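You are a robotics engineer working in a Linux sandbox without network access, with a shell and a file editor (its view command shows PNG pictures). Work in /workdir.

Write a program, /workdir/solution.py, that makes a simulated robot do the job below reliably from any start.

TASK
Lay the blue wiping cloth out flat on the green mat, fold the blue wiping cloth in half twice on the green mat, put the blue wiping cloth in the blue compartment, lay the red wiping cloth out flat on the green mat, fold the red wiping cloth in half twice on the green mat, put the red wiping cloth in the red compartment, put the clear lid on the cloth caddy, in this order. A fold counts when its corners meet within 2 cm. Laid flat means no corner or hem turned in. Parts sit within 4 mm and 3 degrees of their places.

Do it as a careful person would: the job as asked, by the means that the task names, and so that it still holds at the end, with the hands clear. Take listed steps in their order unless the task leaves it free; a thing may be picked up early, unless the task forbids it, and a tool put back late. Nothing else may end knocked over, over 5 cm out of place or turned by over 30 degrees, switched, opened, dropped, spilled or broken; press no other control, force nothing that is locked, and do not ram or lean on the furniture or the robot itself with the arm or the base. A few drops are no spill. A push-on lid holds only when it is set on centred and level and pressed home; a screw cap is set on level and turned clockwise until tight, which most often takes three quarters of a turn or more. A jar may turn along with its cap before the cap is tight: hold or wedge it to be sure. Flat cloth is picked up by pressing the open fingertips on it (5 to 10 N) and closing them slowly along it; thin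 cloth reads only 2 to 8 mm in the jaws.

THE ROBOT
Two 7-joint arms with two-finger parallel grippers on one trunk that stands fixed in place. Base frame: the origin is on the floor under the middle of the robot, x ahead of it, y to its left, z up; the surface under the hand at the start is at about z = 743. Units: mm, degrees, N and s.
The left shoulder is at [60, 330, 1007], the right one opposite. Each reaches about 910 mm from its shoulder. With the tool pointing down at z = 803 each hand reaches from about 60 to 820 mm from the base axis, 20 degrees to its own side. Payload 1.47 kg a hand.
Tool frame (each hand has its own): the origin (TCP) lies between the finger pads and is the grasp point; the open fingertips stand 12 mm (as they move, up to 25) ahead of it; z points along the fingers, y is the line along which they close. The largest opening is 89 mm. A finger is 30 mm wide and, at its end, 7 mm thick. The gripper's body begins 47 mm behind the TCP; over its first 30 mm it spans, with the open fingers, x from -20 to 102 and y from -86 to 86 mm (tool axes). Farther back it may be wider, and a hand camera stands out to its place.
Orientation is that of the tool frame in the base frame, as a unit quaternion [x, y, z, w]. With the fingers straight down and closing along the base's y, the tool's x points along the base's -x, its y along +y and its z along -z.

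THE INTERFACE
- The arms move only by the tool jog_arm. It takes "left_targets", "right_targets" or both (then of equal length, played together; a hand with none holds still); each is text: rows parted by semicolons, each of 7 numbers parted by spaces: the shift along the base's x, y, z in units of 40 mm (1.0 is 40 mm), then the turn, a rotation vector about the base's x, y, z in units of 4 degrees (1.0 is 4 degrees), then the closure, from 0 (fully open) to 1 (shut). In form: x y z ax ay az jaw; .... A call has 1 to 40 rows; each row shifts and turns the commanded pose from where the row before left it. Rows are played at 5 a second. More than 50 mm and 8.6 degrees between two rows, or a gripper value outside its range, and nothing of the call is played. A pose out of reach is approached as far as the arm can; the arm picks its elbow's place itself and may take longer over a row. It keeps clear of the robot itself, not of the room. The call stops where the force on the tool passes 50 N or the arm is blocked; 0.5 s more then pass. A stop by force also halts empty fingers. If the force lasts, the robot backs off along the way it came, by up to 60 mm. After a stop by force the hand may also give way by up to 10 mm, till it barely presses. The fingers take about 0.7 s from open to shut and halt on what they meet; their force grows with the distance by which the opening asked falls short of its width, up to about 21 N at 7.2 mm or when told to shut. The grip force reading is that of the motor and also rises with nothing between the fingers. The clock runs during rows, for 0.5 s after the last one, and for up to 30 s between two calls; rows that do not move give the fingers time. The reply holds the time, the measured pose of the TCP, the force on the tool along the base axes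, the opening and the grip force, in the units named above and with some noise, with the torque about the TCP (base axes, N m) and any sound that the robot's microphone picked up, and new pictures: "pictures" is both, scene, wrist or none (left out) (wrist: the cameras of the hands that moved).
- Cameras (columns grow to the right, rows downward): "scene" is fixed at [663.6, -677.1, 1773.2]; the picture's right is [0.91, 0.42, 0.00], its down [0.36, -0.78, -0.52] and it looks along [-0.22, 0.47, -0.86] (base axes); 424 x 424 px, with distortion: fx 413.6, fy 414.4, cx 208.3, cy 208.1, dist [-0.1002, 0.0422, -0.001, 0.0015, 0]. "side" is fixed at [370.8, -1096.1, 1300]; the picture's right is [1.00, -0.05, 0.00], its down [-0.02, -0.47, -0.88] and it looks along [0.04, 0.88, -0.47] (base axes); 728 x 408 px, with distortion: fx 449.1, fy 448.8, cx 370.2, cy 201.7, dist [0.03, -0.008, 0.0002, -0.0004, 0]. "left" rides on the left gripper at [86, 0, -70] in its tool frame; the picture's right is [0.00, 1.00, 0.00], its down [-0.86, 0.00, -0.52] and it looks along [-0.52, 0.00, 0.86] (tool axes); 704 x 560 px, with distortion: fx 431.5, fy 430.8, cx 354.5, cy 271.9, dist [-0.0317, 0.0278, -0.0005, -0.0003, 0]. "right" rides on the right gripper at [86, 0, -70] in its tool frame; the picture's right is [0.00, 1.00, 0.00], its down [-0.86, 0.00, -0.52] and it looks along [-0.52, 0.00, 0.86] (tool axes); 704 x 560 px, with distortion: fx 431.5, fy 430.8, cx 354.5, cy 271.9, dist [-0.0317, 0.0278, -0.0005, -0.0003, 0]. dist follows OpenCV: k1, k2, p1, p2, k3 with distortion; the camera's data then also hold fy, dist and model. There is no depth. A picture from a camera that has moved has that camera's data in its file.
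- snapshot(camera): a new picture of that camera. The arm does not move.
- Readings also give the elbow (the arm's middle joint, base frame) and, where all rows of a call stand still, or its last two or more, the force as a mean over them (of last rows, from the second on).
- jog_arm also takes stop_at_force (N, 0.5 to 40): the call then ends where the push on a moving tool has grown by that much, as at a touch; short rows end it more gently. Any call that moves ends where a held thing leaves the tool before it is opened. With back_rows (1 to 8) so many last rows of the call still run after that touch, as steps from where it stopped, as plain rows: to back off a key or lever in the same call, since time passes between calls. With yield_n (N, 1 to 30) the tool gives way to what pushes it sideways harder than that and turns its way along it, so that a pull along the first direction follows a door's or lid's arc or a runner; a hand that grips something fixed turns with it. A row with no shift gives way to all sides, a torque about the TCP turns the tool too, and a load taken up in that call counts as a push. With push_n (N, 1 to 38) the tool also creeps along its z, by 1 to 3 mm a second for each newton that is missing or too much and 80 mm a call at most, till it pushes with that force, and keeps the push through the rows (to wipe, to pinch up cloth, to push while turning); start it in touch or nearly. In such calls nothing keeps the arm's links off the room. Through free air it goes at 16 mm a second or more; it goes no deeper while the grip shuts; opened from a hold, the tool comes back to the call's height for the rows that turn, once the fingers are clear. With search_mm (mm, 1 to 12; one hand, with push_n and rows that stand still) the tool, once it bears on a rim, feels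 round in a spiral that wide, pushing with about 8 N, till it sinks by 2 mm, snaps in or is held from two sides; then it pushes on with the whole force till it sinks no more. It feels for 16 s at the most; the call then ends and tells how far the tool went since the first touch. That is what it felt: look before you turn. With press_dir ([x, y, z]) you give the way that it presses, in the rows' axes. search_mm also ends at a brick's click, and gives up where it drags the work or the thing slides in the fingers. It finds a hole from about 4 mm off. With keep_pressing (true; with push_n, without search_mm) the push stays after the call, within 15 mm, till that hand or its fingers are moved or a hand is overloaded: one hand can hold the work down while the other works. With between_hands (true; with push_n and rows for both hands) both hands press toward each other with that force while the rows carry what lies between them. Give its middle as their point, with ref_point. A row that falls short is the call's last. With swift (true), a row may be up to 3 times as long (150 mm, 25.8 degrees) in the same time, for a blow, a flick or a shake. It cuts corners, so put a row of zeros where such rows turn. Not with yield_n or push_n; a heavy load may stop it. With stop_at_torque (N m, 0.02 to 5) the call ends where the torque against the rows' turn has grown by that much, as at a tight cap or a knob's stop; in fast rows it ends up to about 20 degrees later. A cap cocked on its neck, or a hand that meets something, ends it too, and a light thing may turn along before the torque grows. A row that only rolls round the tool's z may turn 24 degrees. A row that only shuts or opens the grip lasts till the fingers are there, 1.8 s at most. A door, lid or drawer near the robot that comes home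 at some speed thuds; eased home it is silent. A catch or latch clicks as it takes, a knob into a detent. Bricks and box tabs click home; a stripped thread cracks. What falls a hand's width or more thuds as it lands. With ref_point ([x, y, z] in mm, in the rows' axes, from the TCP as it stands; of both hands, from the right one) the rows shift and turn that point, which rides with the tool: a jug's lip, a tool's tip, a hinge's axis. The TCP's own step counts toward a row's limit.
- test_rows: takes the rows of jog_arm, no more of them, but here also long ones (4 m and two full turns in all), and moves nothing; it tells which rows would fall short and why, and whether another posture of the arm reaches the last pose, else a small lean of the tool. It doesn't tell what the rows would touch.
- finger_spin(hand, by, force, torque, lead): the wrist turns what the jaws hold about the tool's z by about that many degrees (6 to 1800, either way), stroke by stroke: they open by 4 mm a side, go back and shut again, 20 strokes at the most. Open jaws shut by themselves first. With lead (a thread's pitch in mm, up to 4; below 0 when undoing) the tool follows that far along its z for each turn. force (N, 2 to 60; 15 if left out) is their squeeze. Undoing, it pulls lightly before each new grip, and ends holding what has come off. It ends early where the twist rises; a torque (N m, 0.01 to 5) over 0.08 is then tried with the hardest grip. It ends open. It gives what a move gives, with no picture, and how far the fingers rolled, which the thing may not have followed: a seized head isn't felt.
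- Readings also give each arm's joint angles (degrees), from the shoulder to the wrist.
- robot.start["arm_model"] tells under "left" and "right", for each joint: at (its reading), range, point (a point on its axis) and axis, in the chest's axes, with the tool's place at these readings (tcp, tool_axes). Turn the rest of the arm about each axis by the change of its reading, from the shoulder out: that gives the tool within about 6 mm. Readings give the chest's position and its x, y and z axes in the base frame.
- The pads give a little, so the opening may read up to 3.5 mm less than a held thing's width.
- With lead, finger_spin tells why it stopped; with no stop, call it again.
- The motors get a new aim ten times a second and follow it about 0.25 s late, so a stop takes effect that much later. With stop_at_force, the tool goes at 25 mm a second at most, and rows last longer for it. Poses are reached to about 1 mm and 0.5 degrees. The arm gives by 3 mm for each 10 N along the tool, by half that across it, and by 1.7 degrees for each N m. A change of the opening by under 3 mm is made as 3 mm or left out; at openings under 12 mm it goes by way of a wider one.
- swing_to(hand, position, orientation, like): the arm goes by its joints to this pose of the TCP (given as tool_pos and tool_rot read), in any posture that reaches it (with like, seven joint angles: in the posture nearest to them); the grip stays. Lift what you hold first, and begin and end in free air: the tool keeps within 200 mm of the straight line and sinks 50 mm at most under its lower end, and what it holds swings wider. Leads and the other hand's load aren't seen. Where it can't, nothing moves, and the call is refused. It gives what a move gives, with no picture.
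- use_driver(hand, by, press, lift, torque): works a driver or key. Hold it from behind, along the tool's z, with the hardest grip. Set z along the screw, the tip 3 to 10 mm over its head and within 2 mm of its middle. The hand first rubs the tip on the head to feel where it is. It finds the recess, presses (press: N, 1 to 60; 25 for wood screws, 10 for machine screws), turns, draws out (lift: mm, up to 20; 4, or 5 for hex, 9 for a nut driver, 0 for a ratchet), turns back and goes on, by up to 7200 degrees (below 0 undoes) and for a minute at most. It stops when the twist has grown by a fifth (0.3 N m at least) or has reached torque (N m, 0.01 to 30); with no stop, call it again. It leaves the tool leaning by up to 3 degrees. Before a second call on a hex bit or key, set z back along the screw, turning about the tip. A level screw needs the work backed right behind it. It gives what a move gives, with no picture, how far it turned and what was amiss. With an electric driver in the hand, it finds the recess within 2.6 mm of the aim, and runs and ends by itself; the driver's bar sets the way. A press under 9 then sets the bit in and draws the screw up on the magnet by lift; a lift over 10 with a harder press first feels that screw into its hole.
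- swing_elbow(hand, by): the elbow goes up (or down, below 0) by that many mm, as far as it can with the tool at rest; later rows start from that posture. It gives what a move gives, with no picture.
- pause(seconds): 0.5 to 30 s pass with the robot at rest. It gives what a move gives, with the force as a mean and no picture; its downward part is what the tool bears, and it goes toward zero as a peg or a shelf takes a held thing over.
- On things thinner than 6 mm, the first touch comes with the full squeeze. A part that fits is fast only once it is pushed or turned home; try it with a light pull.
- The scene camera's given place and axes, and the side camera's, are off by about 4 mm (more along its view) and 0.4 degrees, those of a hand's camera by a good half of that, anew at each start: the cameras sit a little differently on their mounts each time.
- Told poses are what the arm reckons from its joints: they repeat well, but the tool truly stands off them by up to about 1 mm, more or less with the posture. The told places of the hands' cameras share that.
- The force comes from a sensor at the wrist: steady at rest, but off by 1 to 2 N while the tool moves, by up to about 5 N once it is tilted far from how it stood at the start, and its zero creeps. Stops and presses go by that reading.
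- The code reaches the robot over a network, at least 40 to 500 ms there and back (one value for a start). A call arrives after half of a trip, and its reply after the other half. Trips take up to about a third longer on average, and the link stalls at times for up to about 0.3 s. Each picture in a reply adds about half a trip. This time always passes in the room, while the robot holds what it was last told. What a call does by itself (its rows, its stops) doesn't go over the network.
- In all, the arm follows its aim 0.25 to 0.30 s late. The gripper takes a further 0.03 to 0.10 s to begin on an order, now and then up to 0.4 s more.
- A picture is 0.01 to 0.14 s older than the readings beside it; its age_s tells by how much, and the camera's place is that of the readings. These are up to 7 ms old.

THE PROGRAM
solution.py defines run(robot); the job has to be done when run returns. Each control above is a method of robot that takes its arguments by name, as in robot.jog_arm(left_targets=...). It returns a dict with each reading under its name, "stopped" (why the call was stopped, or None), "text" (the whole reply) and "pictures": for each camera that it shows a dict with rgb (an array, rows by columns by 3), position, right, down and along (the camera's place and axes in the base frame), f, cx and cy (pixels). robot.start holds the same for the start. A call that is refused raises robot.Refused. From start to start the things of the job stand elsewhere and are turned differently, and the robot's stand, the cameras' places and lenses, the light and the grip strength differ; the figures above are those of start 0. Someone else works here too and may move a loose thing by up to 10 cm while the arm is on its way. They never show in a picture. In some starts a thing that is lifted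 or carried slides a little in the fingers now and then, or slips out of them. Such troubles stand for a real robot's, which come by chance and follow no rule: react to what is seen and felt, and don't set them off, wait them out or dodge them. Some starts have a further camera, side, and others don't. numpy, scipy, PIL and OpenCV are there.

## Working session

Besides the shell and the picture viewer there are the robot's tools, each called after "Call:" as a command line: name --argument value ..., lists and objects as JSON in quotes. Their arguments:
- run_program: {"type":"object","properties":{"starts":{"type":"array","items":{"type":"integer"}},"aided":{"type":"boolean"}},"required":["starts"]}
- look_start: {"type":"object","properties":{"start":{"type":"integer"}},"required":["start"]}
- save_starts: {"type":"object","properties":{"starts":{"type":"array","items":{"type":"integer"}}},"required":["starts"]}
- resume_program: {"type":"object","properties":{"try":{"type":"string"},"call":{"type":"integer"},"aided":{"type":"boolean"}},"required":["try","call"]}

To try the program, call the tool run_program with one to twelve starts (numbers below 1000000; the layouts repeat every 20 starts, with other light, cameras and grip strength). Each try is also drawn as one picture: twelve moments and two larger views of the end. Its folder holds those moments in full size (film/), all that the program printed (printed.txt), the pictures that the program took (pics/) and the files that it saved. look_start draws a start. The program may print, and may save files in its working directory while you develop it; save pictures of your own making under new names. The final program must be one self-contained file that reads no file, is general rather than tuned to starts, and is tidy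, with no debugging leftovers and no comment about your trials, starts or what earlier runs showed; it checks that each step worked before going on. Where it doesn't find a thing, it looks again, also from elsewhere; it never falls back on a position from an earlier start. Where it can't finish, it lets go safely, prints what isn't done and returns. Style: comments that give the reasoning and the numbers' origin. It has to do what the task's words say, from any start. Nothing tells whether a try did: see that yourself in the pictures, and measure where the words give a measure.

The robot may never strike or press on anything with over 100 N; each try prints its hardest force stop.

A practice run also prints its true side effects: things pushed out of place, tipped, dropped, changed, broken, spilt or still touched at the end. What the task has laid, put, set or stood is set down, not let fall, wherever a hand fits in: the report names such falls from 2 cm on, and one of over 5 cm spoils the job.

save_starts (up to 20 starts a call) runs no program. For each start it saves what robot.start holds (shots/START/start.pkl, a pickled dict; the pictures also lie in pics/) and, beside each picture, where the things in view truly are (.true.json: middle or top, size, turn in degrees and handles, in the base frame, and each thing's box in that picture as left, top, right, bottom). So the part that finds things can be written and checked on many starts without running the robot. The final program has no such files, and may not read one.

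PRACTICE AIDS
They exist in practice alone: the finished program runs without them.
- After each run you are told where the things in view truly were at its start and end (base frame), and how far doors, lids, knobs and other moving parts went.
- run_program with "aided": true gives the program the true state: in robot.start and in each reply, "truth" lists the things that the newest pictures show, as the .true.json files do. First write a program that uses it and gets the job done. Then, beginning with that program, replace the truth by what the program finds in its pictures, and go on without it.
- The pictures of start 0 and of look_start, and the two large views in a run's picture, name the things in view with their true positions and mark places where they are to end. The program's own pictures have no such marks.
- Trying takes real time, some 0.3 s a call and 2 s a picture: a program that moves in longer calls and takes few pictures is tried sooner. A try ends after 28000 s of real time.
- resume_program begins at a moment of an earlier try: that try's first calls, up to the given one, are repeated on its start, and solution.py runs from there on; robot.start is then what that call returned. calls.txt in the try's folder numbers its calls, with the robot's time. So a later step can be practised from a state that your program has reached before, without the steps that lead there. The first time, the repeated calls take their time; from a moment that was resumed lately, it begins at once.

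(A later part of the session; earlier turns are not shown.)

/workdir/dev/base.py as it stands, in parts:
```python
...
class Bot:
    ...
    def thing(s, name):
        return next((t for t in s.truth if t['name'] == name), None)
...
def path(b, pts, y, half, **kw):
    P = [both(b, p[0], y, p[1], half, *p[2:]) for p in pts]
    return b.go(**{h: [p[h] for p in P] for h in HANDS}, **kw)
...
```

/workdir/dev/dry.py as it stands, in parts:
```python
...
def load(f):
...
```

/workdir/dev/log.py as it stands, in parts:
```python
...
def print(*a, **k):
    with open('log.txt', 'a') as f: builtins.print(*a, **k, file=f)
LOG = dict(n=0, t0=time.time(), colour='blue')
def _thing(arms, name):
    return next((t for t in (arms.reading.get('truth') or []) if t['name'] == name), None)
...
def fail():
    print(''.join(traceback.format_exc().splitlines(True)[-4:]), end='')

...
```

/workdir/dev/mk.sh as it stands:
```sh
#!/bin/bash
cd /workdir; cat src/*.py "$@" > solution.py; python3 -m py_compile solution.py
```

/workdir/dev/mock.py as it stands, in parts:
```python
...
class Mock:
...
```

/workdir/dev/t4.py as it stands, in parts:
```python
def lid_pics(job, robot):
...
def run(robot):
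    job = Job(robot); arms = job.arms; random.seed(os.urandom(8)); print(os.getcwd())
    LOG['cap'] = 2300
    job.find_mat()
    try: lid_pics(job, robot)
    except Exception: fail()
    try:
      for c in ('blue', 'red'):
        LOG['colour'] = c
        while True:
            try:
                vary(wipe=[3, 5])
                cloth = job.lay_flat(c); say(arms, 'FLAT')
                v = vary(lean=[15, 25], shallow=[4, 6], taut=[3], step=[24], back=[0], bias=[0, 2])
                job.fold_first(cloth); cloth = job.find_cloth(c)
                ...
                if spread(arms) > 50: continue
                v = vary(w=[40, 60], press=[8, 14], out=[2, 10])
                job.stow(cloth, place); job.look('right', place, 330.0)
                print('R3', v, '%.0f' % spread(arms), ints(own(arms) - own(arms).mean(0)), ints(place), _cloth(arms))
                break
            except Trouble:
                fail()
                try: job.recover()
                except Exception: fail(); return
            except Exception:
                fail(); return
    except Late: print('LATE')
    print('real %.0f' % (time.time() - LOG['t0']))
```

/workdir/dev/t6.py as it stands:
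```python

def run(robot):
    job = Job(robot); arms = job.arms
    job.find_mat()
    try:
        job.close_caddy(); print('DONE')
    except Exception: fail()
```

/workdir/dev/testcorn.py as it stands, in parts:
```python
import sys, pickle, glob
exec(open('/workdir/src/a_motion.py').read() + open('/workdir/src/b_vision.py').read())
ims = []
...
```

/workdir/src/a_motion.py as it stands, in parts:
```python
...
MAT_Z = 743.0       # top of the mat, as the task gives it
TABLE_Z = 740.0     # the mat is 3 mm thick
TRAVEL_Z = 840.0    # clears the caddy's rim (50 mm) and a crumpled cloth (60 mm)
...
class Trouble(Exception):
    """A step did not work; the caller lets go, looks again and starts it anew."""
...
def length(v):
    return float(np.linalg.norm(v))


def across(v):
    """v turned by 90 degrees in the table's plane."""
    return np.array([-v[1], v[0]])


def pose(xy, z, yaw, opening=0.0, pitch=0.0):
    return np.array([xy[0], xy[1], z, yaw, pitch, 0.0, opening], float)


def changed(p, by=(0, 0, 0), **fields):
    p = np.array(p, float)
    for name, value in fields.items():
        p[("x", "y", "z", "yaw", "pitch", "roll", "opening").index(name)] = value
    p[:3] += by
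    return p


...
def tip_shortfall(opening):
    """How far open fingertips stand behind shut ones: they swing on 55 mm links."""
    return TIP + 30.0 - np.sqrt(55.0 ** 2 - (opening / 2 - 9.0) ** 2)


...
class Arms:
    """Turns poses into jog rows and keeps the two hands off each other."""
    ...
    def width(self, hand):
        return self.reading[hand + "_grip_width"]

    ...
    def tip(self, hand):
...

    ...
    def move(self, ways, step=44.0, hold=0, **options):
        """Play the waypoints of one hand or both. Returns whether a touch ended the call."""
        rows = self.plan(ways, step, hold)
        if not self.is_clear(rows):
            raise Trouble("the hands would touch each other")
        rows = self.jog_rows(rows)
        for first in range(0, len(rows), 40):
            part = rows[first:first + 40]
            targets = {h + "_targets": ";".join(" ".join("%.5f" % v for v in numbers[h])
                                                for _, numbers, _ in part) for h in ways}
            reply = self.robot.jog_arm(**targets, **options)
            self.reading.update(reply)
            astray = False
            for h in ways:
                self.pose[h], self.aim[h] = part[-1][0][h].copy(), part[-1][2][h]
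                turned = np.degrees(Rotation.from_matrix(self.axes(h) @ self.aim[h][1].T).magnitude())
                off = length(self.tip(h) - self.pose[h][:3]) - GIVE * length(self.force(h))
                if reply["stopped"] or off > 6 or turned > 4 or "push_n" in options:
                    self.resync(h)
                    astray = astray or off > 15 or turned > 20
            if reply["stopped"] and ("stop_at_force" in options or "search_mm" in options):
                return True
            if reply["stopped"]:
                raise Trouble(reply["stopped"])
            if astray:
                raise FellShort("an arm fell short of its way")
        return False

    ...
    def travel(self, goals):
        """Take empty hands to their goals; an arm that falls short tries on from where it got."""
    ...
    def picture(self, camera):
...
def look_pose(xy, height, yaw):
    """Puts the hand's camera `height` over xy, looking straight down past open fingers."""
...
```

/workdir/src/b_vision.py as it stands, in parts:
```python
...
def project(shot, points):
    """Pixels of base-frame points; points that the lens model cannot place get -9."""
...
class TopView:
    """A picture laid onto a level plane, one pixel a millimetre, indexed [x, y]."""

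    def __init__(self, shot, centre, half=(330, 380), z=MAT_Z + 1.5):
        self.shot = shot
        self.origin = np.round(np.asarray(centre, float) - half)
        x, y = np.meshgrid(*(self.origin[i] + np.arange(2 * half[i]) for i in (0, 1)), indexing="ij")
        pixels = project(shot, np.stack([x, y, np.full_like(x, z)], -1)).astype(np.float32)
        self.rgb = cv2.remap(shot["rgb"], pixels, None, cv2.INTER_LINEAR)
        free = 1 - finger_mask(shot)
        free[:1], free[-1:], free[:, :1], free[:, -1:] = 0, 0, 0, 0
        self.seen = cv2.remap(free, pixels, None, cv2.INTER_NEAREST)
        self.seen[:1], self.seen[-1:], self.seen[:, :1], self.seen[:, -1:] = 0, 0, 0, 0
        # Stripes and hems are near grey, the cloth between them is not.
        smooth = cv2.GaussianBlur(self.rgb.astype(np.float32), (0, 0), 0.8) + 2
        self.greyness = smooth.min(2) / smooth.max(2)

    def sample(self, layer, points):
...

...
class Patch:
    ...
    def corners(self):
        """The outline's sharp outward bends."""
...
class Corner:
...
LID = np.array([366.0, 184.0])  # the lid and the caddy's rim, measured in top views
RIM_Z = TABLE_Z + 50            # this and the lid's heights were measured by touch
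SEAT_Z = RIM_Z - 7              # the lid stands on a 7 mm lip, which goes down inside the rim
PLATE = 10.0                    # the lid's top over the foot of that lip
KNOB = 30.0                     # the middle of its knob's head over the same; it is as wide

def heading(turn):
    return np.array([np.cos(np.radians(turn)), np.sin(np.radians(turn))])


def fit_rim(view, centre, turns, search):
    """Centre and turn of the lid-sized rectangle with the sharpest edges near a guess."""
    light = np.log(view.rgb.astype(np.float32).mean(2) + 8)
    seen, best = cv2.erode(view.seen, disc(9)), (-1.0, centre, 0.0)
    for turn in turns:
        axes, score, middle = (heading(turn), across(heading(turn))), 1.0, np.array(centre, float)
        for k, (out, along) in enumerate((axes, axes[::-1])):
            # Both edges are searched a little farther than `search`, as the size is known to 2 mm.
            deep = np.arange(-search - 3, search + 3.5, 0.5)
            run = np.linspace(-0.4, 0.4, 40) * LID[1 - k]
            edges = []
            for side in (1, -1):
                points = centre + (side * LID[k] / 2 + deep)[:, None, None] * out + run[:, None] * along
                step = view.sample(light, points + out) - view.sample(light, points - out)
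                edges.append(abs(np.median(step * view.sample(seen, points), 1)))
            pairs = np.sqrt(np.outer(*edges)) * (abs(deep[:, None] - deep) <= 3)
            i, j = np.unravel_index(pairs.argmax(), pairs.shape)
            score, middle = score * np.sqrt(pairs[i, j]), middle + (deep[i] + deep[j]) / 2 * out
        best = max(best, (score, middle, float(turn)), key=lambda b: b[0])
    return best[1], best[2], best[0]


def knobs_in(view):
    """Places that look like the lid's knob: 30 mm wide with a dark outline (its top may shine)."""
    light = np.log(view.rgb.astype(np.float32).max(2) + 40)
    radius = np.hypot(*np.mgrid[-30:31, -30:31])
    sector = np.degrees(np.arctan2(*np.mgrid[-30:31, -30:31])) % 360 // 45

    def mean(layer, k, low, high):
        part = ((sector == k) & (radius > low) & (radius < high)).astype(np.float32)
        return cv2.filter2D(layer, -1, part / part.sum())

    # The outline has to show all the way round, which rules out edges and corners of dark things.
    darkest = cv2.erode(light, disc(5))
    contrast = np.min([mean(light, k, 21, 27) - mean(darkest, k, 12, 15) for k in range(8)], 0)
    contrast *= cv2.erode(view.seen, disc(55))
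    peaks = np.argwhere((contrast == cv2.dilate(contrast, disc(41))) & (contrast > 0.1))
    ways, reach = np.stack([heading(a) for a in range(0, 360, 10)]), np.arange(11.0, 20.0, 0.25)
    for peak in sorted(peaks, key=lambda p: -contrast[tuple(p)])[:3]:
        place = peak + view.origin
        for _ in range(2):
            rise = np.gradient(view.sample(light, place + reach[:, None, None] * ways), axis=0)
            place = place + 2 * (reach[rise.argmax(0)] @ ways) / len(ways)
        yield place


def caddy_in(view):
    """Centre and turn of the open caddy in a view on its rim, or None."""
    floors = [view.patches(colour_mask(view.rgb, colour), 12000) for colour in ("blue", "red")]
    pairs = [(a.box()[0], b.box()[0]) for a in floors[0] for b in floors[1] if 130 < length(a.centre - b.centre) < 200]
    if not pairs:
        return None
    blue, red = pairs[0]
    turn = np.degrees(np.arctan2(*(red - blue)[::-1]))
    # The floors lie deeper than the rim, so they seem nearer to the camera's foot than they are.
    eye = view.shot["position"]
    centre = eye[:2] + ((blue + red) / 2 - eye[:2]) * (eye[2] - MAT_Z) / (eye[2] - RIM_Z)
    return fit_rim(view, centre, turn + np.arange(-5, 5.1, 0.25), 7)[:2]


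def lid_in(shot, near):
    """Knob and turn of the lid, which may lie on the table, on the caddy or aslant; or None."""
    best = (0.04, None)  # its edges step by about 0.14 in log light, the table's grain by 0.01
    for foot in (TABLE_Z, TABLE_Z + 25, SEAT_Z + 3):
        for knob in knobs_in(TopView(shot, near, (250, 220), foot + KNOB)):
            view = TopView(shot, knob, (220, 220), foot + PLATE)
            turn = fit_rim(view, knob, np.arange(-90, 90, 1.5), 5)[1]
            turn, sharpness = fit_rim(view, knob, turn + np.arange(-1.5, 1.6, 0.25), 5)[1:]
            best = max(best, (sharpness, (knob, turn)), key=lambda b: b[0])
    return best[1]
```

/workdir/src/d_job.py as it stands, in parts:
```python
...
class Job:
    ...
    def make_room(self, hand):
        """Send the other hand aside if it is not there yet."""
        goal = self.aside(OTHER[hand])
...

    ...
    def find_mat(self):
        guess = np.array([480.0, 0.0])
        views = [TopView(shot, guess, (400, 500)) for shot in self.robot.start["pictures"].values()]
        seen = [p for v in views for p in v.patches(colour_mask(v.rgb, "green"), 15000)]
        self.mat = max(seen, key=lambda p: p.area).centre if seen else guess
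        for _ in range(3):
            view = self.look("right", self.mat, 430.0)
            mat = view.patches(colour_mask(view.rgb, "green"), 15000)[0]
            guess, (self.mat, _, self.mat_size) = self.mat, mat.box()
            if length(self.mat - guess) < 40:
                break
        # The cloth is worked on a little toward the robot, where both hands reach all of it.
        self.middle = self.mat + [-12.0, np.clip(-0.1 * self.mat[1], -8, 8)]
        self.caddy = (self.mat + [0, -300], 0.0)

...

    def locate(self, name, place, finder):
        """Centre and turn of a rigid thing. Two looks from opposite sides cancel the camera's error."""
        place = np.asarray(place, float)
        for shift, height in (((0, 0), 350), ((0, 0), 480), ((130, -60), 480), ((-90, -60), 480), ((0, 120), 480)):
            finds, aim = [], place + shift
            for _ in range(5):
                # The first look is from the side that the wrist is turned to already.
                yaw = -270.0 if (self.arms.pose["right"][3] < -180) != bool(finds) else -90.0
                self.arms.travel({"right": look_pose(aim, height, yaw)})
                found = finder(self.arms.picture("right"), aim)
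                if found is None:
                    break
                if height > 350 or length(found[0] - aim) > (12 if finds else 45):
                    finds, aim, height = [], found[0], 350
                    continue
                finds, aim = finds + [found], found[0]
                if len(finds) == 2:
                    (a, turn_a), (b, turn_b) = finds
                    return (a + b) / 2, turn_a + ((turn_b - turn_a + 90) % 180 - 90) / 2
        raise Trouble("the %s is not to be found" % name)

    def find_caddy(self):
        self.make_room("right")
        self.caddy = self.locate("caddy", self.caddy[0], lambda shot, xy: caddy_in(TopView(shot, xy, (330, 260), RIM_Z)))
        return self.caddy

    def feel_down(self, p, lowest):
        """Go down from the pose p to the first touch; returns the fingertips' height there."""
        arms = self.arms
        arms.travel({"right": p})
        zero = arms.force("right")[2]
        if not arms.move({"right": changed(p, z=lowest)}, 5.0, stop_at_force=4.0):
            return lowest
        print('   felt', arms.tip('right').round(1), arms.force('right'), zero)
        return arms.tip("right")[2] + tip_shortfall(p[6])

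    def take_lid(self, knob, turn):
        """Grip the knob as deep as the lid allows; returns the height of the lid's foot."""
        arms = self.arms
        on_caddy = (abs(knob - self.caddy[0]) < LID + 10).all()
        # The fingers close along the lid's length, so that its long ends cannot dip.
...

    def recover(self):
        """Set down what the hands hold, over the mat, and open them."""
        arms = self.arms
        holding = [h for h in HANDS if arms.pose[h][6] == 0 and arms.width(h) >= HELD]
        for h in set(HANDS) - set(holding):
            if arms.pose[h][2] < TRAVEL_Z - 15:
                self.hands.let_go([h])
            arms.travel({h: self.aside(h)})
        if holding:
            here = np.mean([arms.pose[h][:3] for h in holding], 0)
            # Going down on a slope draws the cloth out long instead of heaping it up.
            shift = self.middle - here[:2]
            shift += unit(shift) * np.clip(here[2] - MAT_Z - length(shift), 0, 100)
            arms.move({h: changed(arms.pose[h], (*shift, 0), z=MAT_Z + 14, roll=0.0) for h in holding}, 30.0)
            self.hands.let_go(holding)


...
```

View /workdir/t.png

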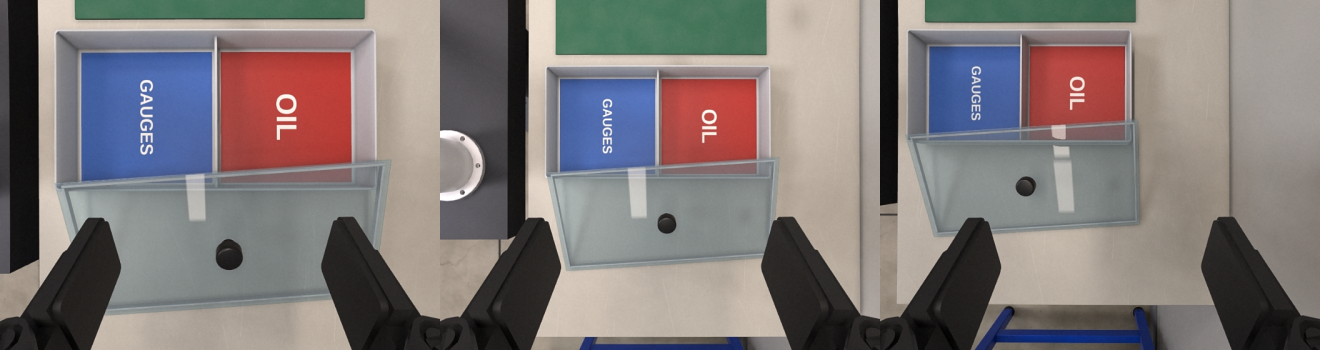

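```bash
cd /workdir && python3 - <<'EOF'
p='src/b_vision.py'; s=open(p).read()
s=s.replace('''    """A picture laid onto a level plane, one pixel a millimetre, indexed [x, y]."""

    def __init__(self, shot, centre, half=(330, 380), z=MAT_Z + 1.5):
''','''    """A picture laid onto a plane (level, or rising along y by `tilt`), a pixel a mm, indexed [x, y]."""

    def __init__(self, shot, centre, half=(330, 380), z=MAT_Z + 1.5, tilt=0.0):
''')
s=s.replace('''        pixels = project(shot, np.stack([x, y, np.full_like(x, z)], -1)).astype(np.float32)
''','''        run, rise = np.multiply.outer(heading(tilt), y - centre[1])
        pixels = project(shot, np.stack([x, centre[1] + run, z + rise], -1)).astype(np.float32)
''')
h=s[s.index('def heading'):s.index('def fit_rim')]
s=s.replace(h,'')
a=s.index('def lid_in')
s=s[:a]+'''def lid_in(shot, near):
    """Centre, turn, tilt and foot of the lid: on the table, on the caddy, or leaning on it; or None."""
    best = (0.04, None)  # its edges step by about 0.14 in log light, the table's grain by 0.01
    # Leaning on the caddy's long wall, it is tilted by 16 degrees at least and 33 at most.
    for foot, tilt in ((TABLE_Z, 0), (SEAT_Z + 3, 0), *((TABLE_Z + 92 * heading(t)[1], t) for t in (18, 24, 30))):
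        upright, back = heading(tilt)
        for knob in knobs_in(TopView(shot, near, (250, 220), foot + KNOB * upright)):
            centre = knob + [0, (KNOB - PLATE) * back]
            view = TopView(shot, centre, (220, 220), foot + PLATE * upright, tilt)
            turn = fit_rim(view, centre, np.arange(-45, 45, 1.5), 5)[1]
            turn, sharpness = fit_rim(view, centre, turn + np.arange(-1.5, 1.6, 0.25), 5)[1:]
            best = max(best, (sharpness, np.array([*centre, turn, tilt, foot])), key=lambda b: b[0])
    return best[1]
'''
s=s.replace("    return fit_rim(view, centre, turn + np.arange(-5, 5.1, 0.25), 7)[:2]","    centre, turn, _ = fit_rim(view, centre, turn + np.arange(-5, 5.1, 0.25), 7)\n    return np.array([*centre, turn])")
s=s.replace('''def caddy_in(view):
    """Centre and turn of the open caddy in a view on its rim, or None."""
''','''def caddy_in(shot, near):
    """Centre and turn of the open caddy, or None."""
    view = TopView(shot, near, (330, 260), RIM_Z)
''').replace('eye = view.shot["position"]','eye = shot["position"]')
s=s.replace("turn = np.degrees(np.arctan2(*(red - blue)[::-1]))","turn = (np.degrees(np.arctan2(*(red - blue)[::-1])) + 90) % 180 - 90")
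open(p,'w').write(s)
p='src/a_motion.py'; s=open(p).read()
s=s.replace("def pose(xy,",h+"def pose(xy,",1)
s=s.replace('''if reply["stopped"] and ("stop_at_force" in options or "search_mm" in options):''','''if reply["stopped"] and "stop_at_force" in options:''')
open(p,'w').write(s)
p='src/d_job.py'; s=open(p).read()
a=s.index('    def locate('); b=s.index('    def recover(')
s=s[:a]+'''    def locate(self, name, place, finder):
        """What `finder` tells of a rigid thing. Two looks from opposite sides cancel the camera's error."""
        self.make_room("right")
        for shift, height in (((0, 0), 350), ((0, 0), 480), ((130, -60), 480), ((-90, -60), 480), ((0, 120), 480)):
            finds, aim = [], place + shift
            for _ in range(5):
                # The first look is from the side that the wrist is turned to already.
                yaw = -270.0 if (self.arms.pose["right"][3] < -180) != bool(finds) else -90.0
                self.arms.travel({"right": look_pose(aim, height, yaw)})
                found = finder(self.arms.picture("right"), aim)
                if found is None:
                    break
                centred = height == 350 and length(found[:2] - aim) < (18 if finds else 45)
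                finds, aim, height = finds + [found] if centred else [], found[:2], 350
                if len(finds) == 2:
                    return np.mean(finds, 0)
        raise Trouble("the %s is not to be found" % name)

    def feel_down(self, p, lowest):
        """Go down from the pose p to the first touch; returns the fingertips' height there."""
        self.arms.travel({"right": p})
        if not self.arms.move({"right": changed(p, z=lowest)}, 5.0, stop_at_force=4.0):
            return lowest
        return self.arms.tip("right")[2] + tip_shortfall(p[6])

    def take_lid(self, lid):
        """Grip the knob as deep as the lid allows."""
        arms, (turn, tilt, foot) = self.arms, lid[2:]
        # The fingers close along the lid's length, so that its long ends cannot dip.
        above = pose(lid, foot + 50, turn - 90, 60.0, tilt)
        top = self.feel_down(above, foot)
        # Shutting fingers grow longer, so the tips are set 2 mm over the lid as they will be then.
        arms.move({"right": [changed(above, z=top + 2), changed(above, z=top + 2, opening=0.0)]}, hold=3)
        print('grip', top, arms.width('right'))
        if abs(arms.width("right") - KNOB) > 4:
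            raise Trouble("the knob is not in the fingers")

    def set_lid(self, place, foot):
        """Carry the lid low to a place (x, y, turn) and set it down with its foot at that height."""
        arms = self.arms
        held = arms.pose["right"]
        # 16 mm over the rim leave room for a lid that sinks in the fingers.
        over = pose(place, max(RIM_Z + 28, held[2] + 20), place[2] - 90)
        arms.move({"right": [changed(held, z=over[2]), over]}, 30.0, hold=1)
        if abs(arms.width("right") - KNOB) > 4:
            raise Trouble("the lid has slipped")
        over = changed(over, (*(place[:2] - arms.tip("right")[:2]), 0))
        arms.move({"right": changed(over, z=foot + PLATE - 6)}, 3.0, stop_at_force=4.0)
        print('touch', (arms.tip('right') - [*place[:2], foot + PLATE + 2]).round(1))
        self.release_lid()

    def release_lid(self):
        p = changed(self.arms.pose["right"], z=self.arms.tip("right")[2], opening=60.0)
        self.arms.move({"right": [p, p, p, changed(p, (0, 0, 45))]})

    def jiggle_lid(self, caddy):
        """Push the knob 4 mm each way between loose fingers: the lip drops in as it passes its seat."""
        for turn in (caddy[2], caddy[2] - 90):
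            over = pose(caddy, RIM_Z + 50, turn - 90, 60.0)
            self.feel_down(over, RIM_Z + PLATE + 4)
            loose = changed(self.arms.pose["right"], opening=KNOB + 5)
            way = [changed(loose, (*(u * heading(turn)), 0)) for u in (0, 0, 6.5, 6.5, -6.5, -6.5, 0)]
            self.arms.move({"right": way + [changed(loose, opening=60.0), over]}, 4.5)

    def lid_is_home(self, caddy):
        """A lid that is not in its seat has its lip on the rim, 7 mm higher, at one of two opposite corners."""
        corner = 150 * heading(caddy[2]) + 60 * across(heading(caddy[2]))
        tops = [self.feel_down(pose(caddy[:2] + s * corner, RIM_Z + 18, caddy[2] - 90), RIM_Z - 3) for s in (1, -1)]
        self.arms.shift(["right"], z=TRAVEL_Z + 10)
        print('tops', tops)
        return all(abs(top - SEAT_Z - PLATE) < 3 for top in tops)

    def close_caddy(self):
        place, spare = self.caddy[:2] + [40, -240], None
        for _ in range(7):
            lid = self.locate("lid", place, lid_in)
            print('lid', lid.round(1), _thing(self.arms, 'clear lid'))
            try:
                if lid[4] > TABLE_Z + 15 and spare is not None:
                    # It lies wrong on the caddy, or leans on it: back to the table, to begin anew.
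                    self.take_lid(lid)
                    self.set_lid(spare, TABLE_Z)
                else:
                    spare = lid if spare is None else spare
                    self.caddy = self.locate("caddy", self.caddy[:2], caddy_in)
                    self.take_lid(lid)
                    self.set_lid(self.caddy, SEAT_Z)
                    for _ in range(2):
                        if self.lid_is_home(self.caddy):
                            return
                        self.jiggle_lid(self.caddy)
                    if self.lid_is_home(self.caddy):
                        return
            except Trouble:
                fail()
                self.release_lid()
            place = self.arms.pose["right"][:2].copy()
        raise Trouble("the lid is not on the caddy")

'''+s[b:]
s=s.replace("self.caddy = (self.mat + [0, -300], 0.0)","self.caddy = self.mat + [0, -300]")
open(p,'w').write(s)
EOF
dev/mk.sh dev/log.py dev/t6.py
cat > /tmp/d.py <<'EOF'
import sys, os, pickle, glob; sys.path.insert(0, '/workdir/dev'); from mock import Mock
os.chdir('/tmp'); exec(open('/workdir/solution.py').read()); P = builtins.print
for f in sorted(glob.glob('/workdir/runs/025_start7/k_*.pkl'))[5:9] + sorted(glob.glob('/workdir/runs/024_start12/k_*.pkl'))[6:8]:
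    t0=time.time(); r = lid_in(pickle.load(open(f,'rb'))[0], np.array((448.,-420) if 'start7' in f else (434,-160))); P(r if r is None else r.round(1), round(time.time()-t0,1))
for d in sorted(glob.glob('/workdir/runs/023_start*')):
    r=[]
    for y in (90,270):
        shot, t = pickle.load(open('%s/l_l%d.pkl' % (d, y), 'rb')); c = np.array(t['centre'][:2]); yaw = (t['yaw'] + 180) % 180 - 90
        r.append(lid_in(shot,c)-[*c,yaw,0,740])
    shot,t=pickle.load(open('%s/l_c90.pkl' % d, 'rb')); q=lid_in(shot,np.array(t['centre'][:2]))
    P(d[-7:],np.mean(r,0).round(1), 'caddy pic', q)
rob = Mock(); job = Job(rob); job.mat = np.array([439., 45]); job.caddy = job.mat + [0, -300]
rob.shot = pickle.load(open('/workdir/runs/023_start0/l_c90.pkl', 'rb'))[0]; job.caddy = job.locate('caddy', job.caddy, caddy_in); P(job.caddy)
Arms.width = lambda s, h: 29; rob.floor = 0
job.take_lid(np.array([500., -500, 3, 18, 768])); job.set_lid(job.caddy, SEAT_Z); P(job.lid_is_home(job.caddy)); t=job.arms.reading['time_s']; job.jiggle_lid(job.caddy); P(job.arms.reading['time_s']-t)
EOF
python3 /tmp/d.py
```

```text
None 2.7
[ 252.8 -258.2    0.8    0.   740. ] 3.3
[ 447.6 -418.9    4.    18.   768.4] 1.9
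[ 446.7 -418.     4.    18.   768.4] 1.9
[ 437.  -161.3    0.     0.   786. ] 2.9
[ 4.377e+02 -1.566e+02  2.000e-01  0.000e+00  7.400e+02] 2.7
_start0 [-0.  -0.1 -0.5  0.   0. ] caddy pic None
_start1 [-0.4  0.3  0.1  0.   0. ] caddy pic None
start10 [0.4 0.1 0.5 0.  0. ] caddy pic None
start11 [-0.3  0.1  0.2  0.   0. ] caddy pic None
start12 [-1.4 -1.  -0.2  0.   0. ] caddy pic None
start13 [-0.7 -0.7  0.   0.   0. ] caddy pic None
start14 [ 0.5 -0.9  0.   0.   0. ] caddy pic None
start16 [ 0.5  0.7 -0.1  0.   0. ] caddy pic None
_start3 [1.  0.5 0.2 0.  0. ] caddy pic None
_start4 [ 0.4 -0.5  0.4  0.   0. ] caddy pic None
_start5 [-0.3 -0.4  0.2  0.   0. ] caddy pic None
_start7 [-0.1 -0.5  0.   0.   0. ] caddy pic None
[ 4.37615147e+02 -2.57794278e+02 -5.46099714e-02]
False
18.6
```

```bash
cd /workdir && python3 - <<'EOF'
p='src/b_vision.py'; s=open(p).read()
s=s.replace("        yield place\n","        yield place, contrast[tuple(peak)]\n")
s=s.replace("for knob in knobs_in(","for knob, contrast in knobs_in(")
s=s.replace("best = max(best, (sharpness, np.array([*centre, turn, tilt, foot])), key=lambda b: b[0])","best = max(best, (sharpness * contrast, np.array([*centre, turn, tilt])), key=lambda b: b[0])")
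s=s.replace("best = (0.04, None)  # its edges step by about 0.14 in log light, the table's grain by 0.01","best = (0.02, None)  # in log light its edges step by 0.1 or more, the knob's outline by 0.4")
s=s.replace('"""Centre, turn, tilt and foot of the lid: on the table','"""Centre, turn and tilt of the lid: on the table')
open(p,'w').write(s)
p='src/d_job.py'; s=open(p).read()
s=s.replace('''    def take_lid(self, lid):
        """Grip the knob as deep as the lid allows."""
        arms, (turn, tilt, foot) = self.arms, lid[2:]
        # The fingers close along the lid's length, so that its long ends cannot dip.
        above = pose(lid, foot + 50, turn - 90, 60.0, tilt)
        top = self.feel_down(above, foot)
''','''    def take_lid(self, lid, foot):
        """Grip the knob as deep as the lid allows; the lid's foot is no higher than `foot`."""
        arms = self.arms
        # The fingers close along the lid's length, so that its long ends cannot dip.
        above = pose(lid, foot + 46, lid[2] - 90, 60.0, lid[3])
        top = self.feel_down(above, TABLE_Z)
''')
s=s.replace('''                if lid[4] > TABLE_Z + 15 and spare is not None:''','''                if spare is not None and (abs(lid[:2] - self.caddy[:2]) < LID - 5).all():''')
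s=s.replace('''                    self.take_lid(lid)
                    self.set_lid(spare''','''                    self.take_lid(lid, RIM_Z)
                    self.set_lid(spare''').replace("self.take_lid(lid)","self.take_lid(lid, TABLE_Z)")
open(p,'w').write(s)
EOF
cat > /tmp/d.py <<'EOF'
import glob, pickle
exec(''.join(open(f).read() for f in sorted(glob.glob('/workdir/src/*.py'))))
import random; random.seed(1)
fs = glob.glob('/workdir/runs/02[45]_start*/k_*.pkl'); tr=[]; fa=[]
for f in random.sample(fs, 120):
    shot,_,_,_,T=pickle.load(open(f,'rb'))
    t=[t for t in T if t['name']=='clear lid']
    if not t or shot['along'][2]>-0.9: continue
    c=np.array(t[0]['centre'])
    for k,con in knobs_in(TopView(shot,shot['position'][:2],(250,220),c[2]+12)):
        (tr if length(k-c[:2])<14 else fa).append(round(float(con),2))
print(sorted(tr)); print(sorted(fa)[-30:])
EOF
python3 /tmp/d.py
```

```text
[0.61, 0.63, 0.65, 0.66, 0.68, 0.69, 0.73, 0.73, 0.73, 0.74, 0.74, 0.76, 0.77, 0.77, 0.78, 0.78, 0.78, 0.79, 0.79, 0.79, 0.79, 0.8, 0.8, 0.81, 0.81, 0.82, 0.82, 0.82, 0.83, 0.83, 0.83, 0.83, 0.84, 0.84, 0.85, 0.85, 0.85, 0.85, 0.85, 0.85, 0.85, 0.85, 0.86, 0.86, 0.86, 0.86, 0.87, 0.88, 0.88, 0.89, 0.89, 0.91, 0.92, 0.93, 0.93, 0.94, 0.94, 0.95, 0.96, 0.96, 0.96, 0.97, 0.97, 0.99, 1.0]
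[0.2, 0.2, 0.2, 0.21, 0.21, 0.21, 0.21, 0.22, 0.22, 0.22, 0.22, 0.23, 0.23, 0.25, 0.26, 0.27, 0.27, 0.27, 0.28, 0.28, 0.28, 0.29, 0.3, 0.3, 0.3, 0.31, 0.31, 0.31, 0.31, 0.34]
```

```bash
cd /workdir && python3 - <<'EOF'
p='src/b_vision.py'; s=open(p).read()
s=s.replace("(contrast > 0.1))","(contrast > 0.42))  # a knob has 0.6 or more")
s=s.replace("the knob's outline by 0.4","the knob's outline by 0.6")
open(p,'w').write(s)
p='dev/t4.py'; s=open(p).read()
s=s[s.index('def run'):]
s=s.replace('''    try: lid_pics(job, robot)
    except Exception: fail()
''','').replace("LOG['cap'] = 2300","LOG['cap'] = 2200")
s=s.replace('''    print('real''','''    LOG['cap'] = time.time() - LOG['t0'] + 420
    try:
        job.recover(); job.close_caddy(); print('LID DONE')
    except (Exception, Late): fail()
    print('real''').replace("except Exception: fail(); return","except Exception: fail(); raise Late").replace("fail(); return","fail(); raise Late")
open(p,'w').write('\n'+s)
EOF
cat dev/t4.py; dev/mk.sh dev/log.py dev/t4.py
cat > /tmp/d.py <<'EOF'
import sys, os, pickle, glob; sys.path.insert(0, '/workdir/dev'); from mock import Mock
os.chdir('/tmp'); exec(open('/workdir/solution.py').read()); P = builtins.print
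rob = Mock(); job = Job(rob); job.mat = np.array([439., 45]); job.caddy = job.mat + [0, -300]; job.middle = job.mat
ld = lambda n: pickle.load(open('/workdir/runs/023_start0/l_%s90.pkl' % n, 'rb'))[0]
rob.snapshot = lambda camera: dict(rob.r, pictures={camera: ld('c' if rob.p['right'][1] > -400 else 'l')})
Arms.width = lambda s, h: 29; rob.floor = 0
n = [0]
def home(s, c): n[0] += 1; return n[0] > 1
Job.lid_is_home = home
job.recover(); job.close_caddy(); P(job.caddy, job.arms.reading['time_s'])
EOF
python3 /tmp/d.py
```

```text
def run(robot):
    job = Job(robot); arms = job.arms; random.seed(os.urandom(8)); print(os.getcwd())
    LOG['cap'] = 2200
    job.find_mat()
    try:
      for c in ('blue', 'red'):
        LOG['colour'] = c
        while True:
            try:
                vary(wipe=[3, 5])
                cloth = job.lay_flat(c); say(arms, 'FLAT')
                v = vary(lean=[15, 25], shallow=[4, 6], taut=[3], step=[24], back=[0], bias=[0, 2])
                job.fold_first(cloth); cloth = job.find_cloth(c)
                p = pairs(arms); print('R1', v, [ints(q) for q in p], meas(cloth))
                if max(map(length, p)) > 22: continue
                v = vary(lean=[0, 20], shallow=[4, 6], w=[60, 75], press=[10], taut=[0, 4], bias=[0])
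                job.fold_second(cloth); place = job.find_compartment(c); cloth = job.find_cloth(c)
                print('R2', v, '%.0f' % spread(arms), ints(own(arms) - own(arms).mean(0)), meas(cloth))
                if spread(arms) > 50: continue
                v = vary(w=[40, 60], press=[8, 14], out=[2, 10])
                job.stow(cloth, place); job.look('right', place, 330.0)
                print('R3', v, '%.0f' % spread(arms), ints(own(arms) - own(arms).mean(0)), ints(place), _cloth(arms))
                break
            except Trouble:
                fail()
                try: job.recover()
                except Exception: fail(); raise Late
            except Exception:
                fail(); raise Late
    except Late: print('LATE')
    LOG['cap'] = time.time() - LOG['t0'] + 420
    try:
        job.recover(); job.close_caddy(); print('LID DONE')
    except (Exception, Late): fail()
    print('real %.0f' % (time.time() - LOG['t0']))Traceback (most recent call last):
  File "/tmp/d.py", line 10, in <module>
    job.recover(); job.close_caddy(); P(job.caddy, job.arms.reading['time_s'])
                   ~~~~~~~~~~~~~~~^^
  File "<string>", line 1169, in close_caddy
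  File "<string>", line 1110, in locate
Trouble: the lid is not to be found
```

```bash
cd /workdir && sed -i "s/^Arms.width = /Arms.picture = lambda s, c: rob.snapshot(c)['pictures'][c]\nArms.width = /" /tmp/d.py && python3 /tmp/d.py
```

```text
[ 4.37614359e+02 -2.57172551e+02 -1.79609937e-01] 52.900000000000006
```

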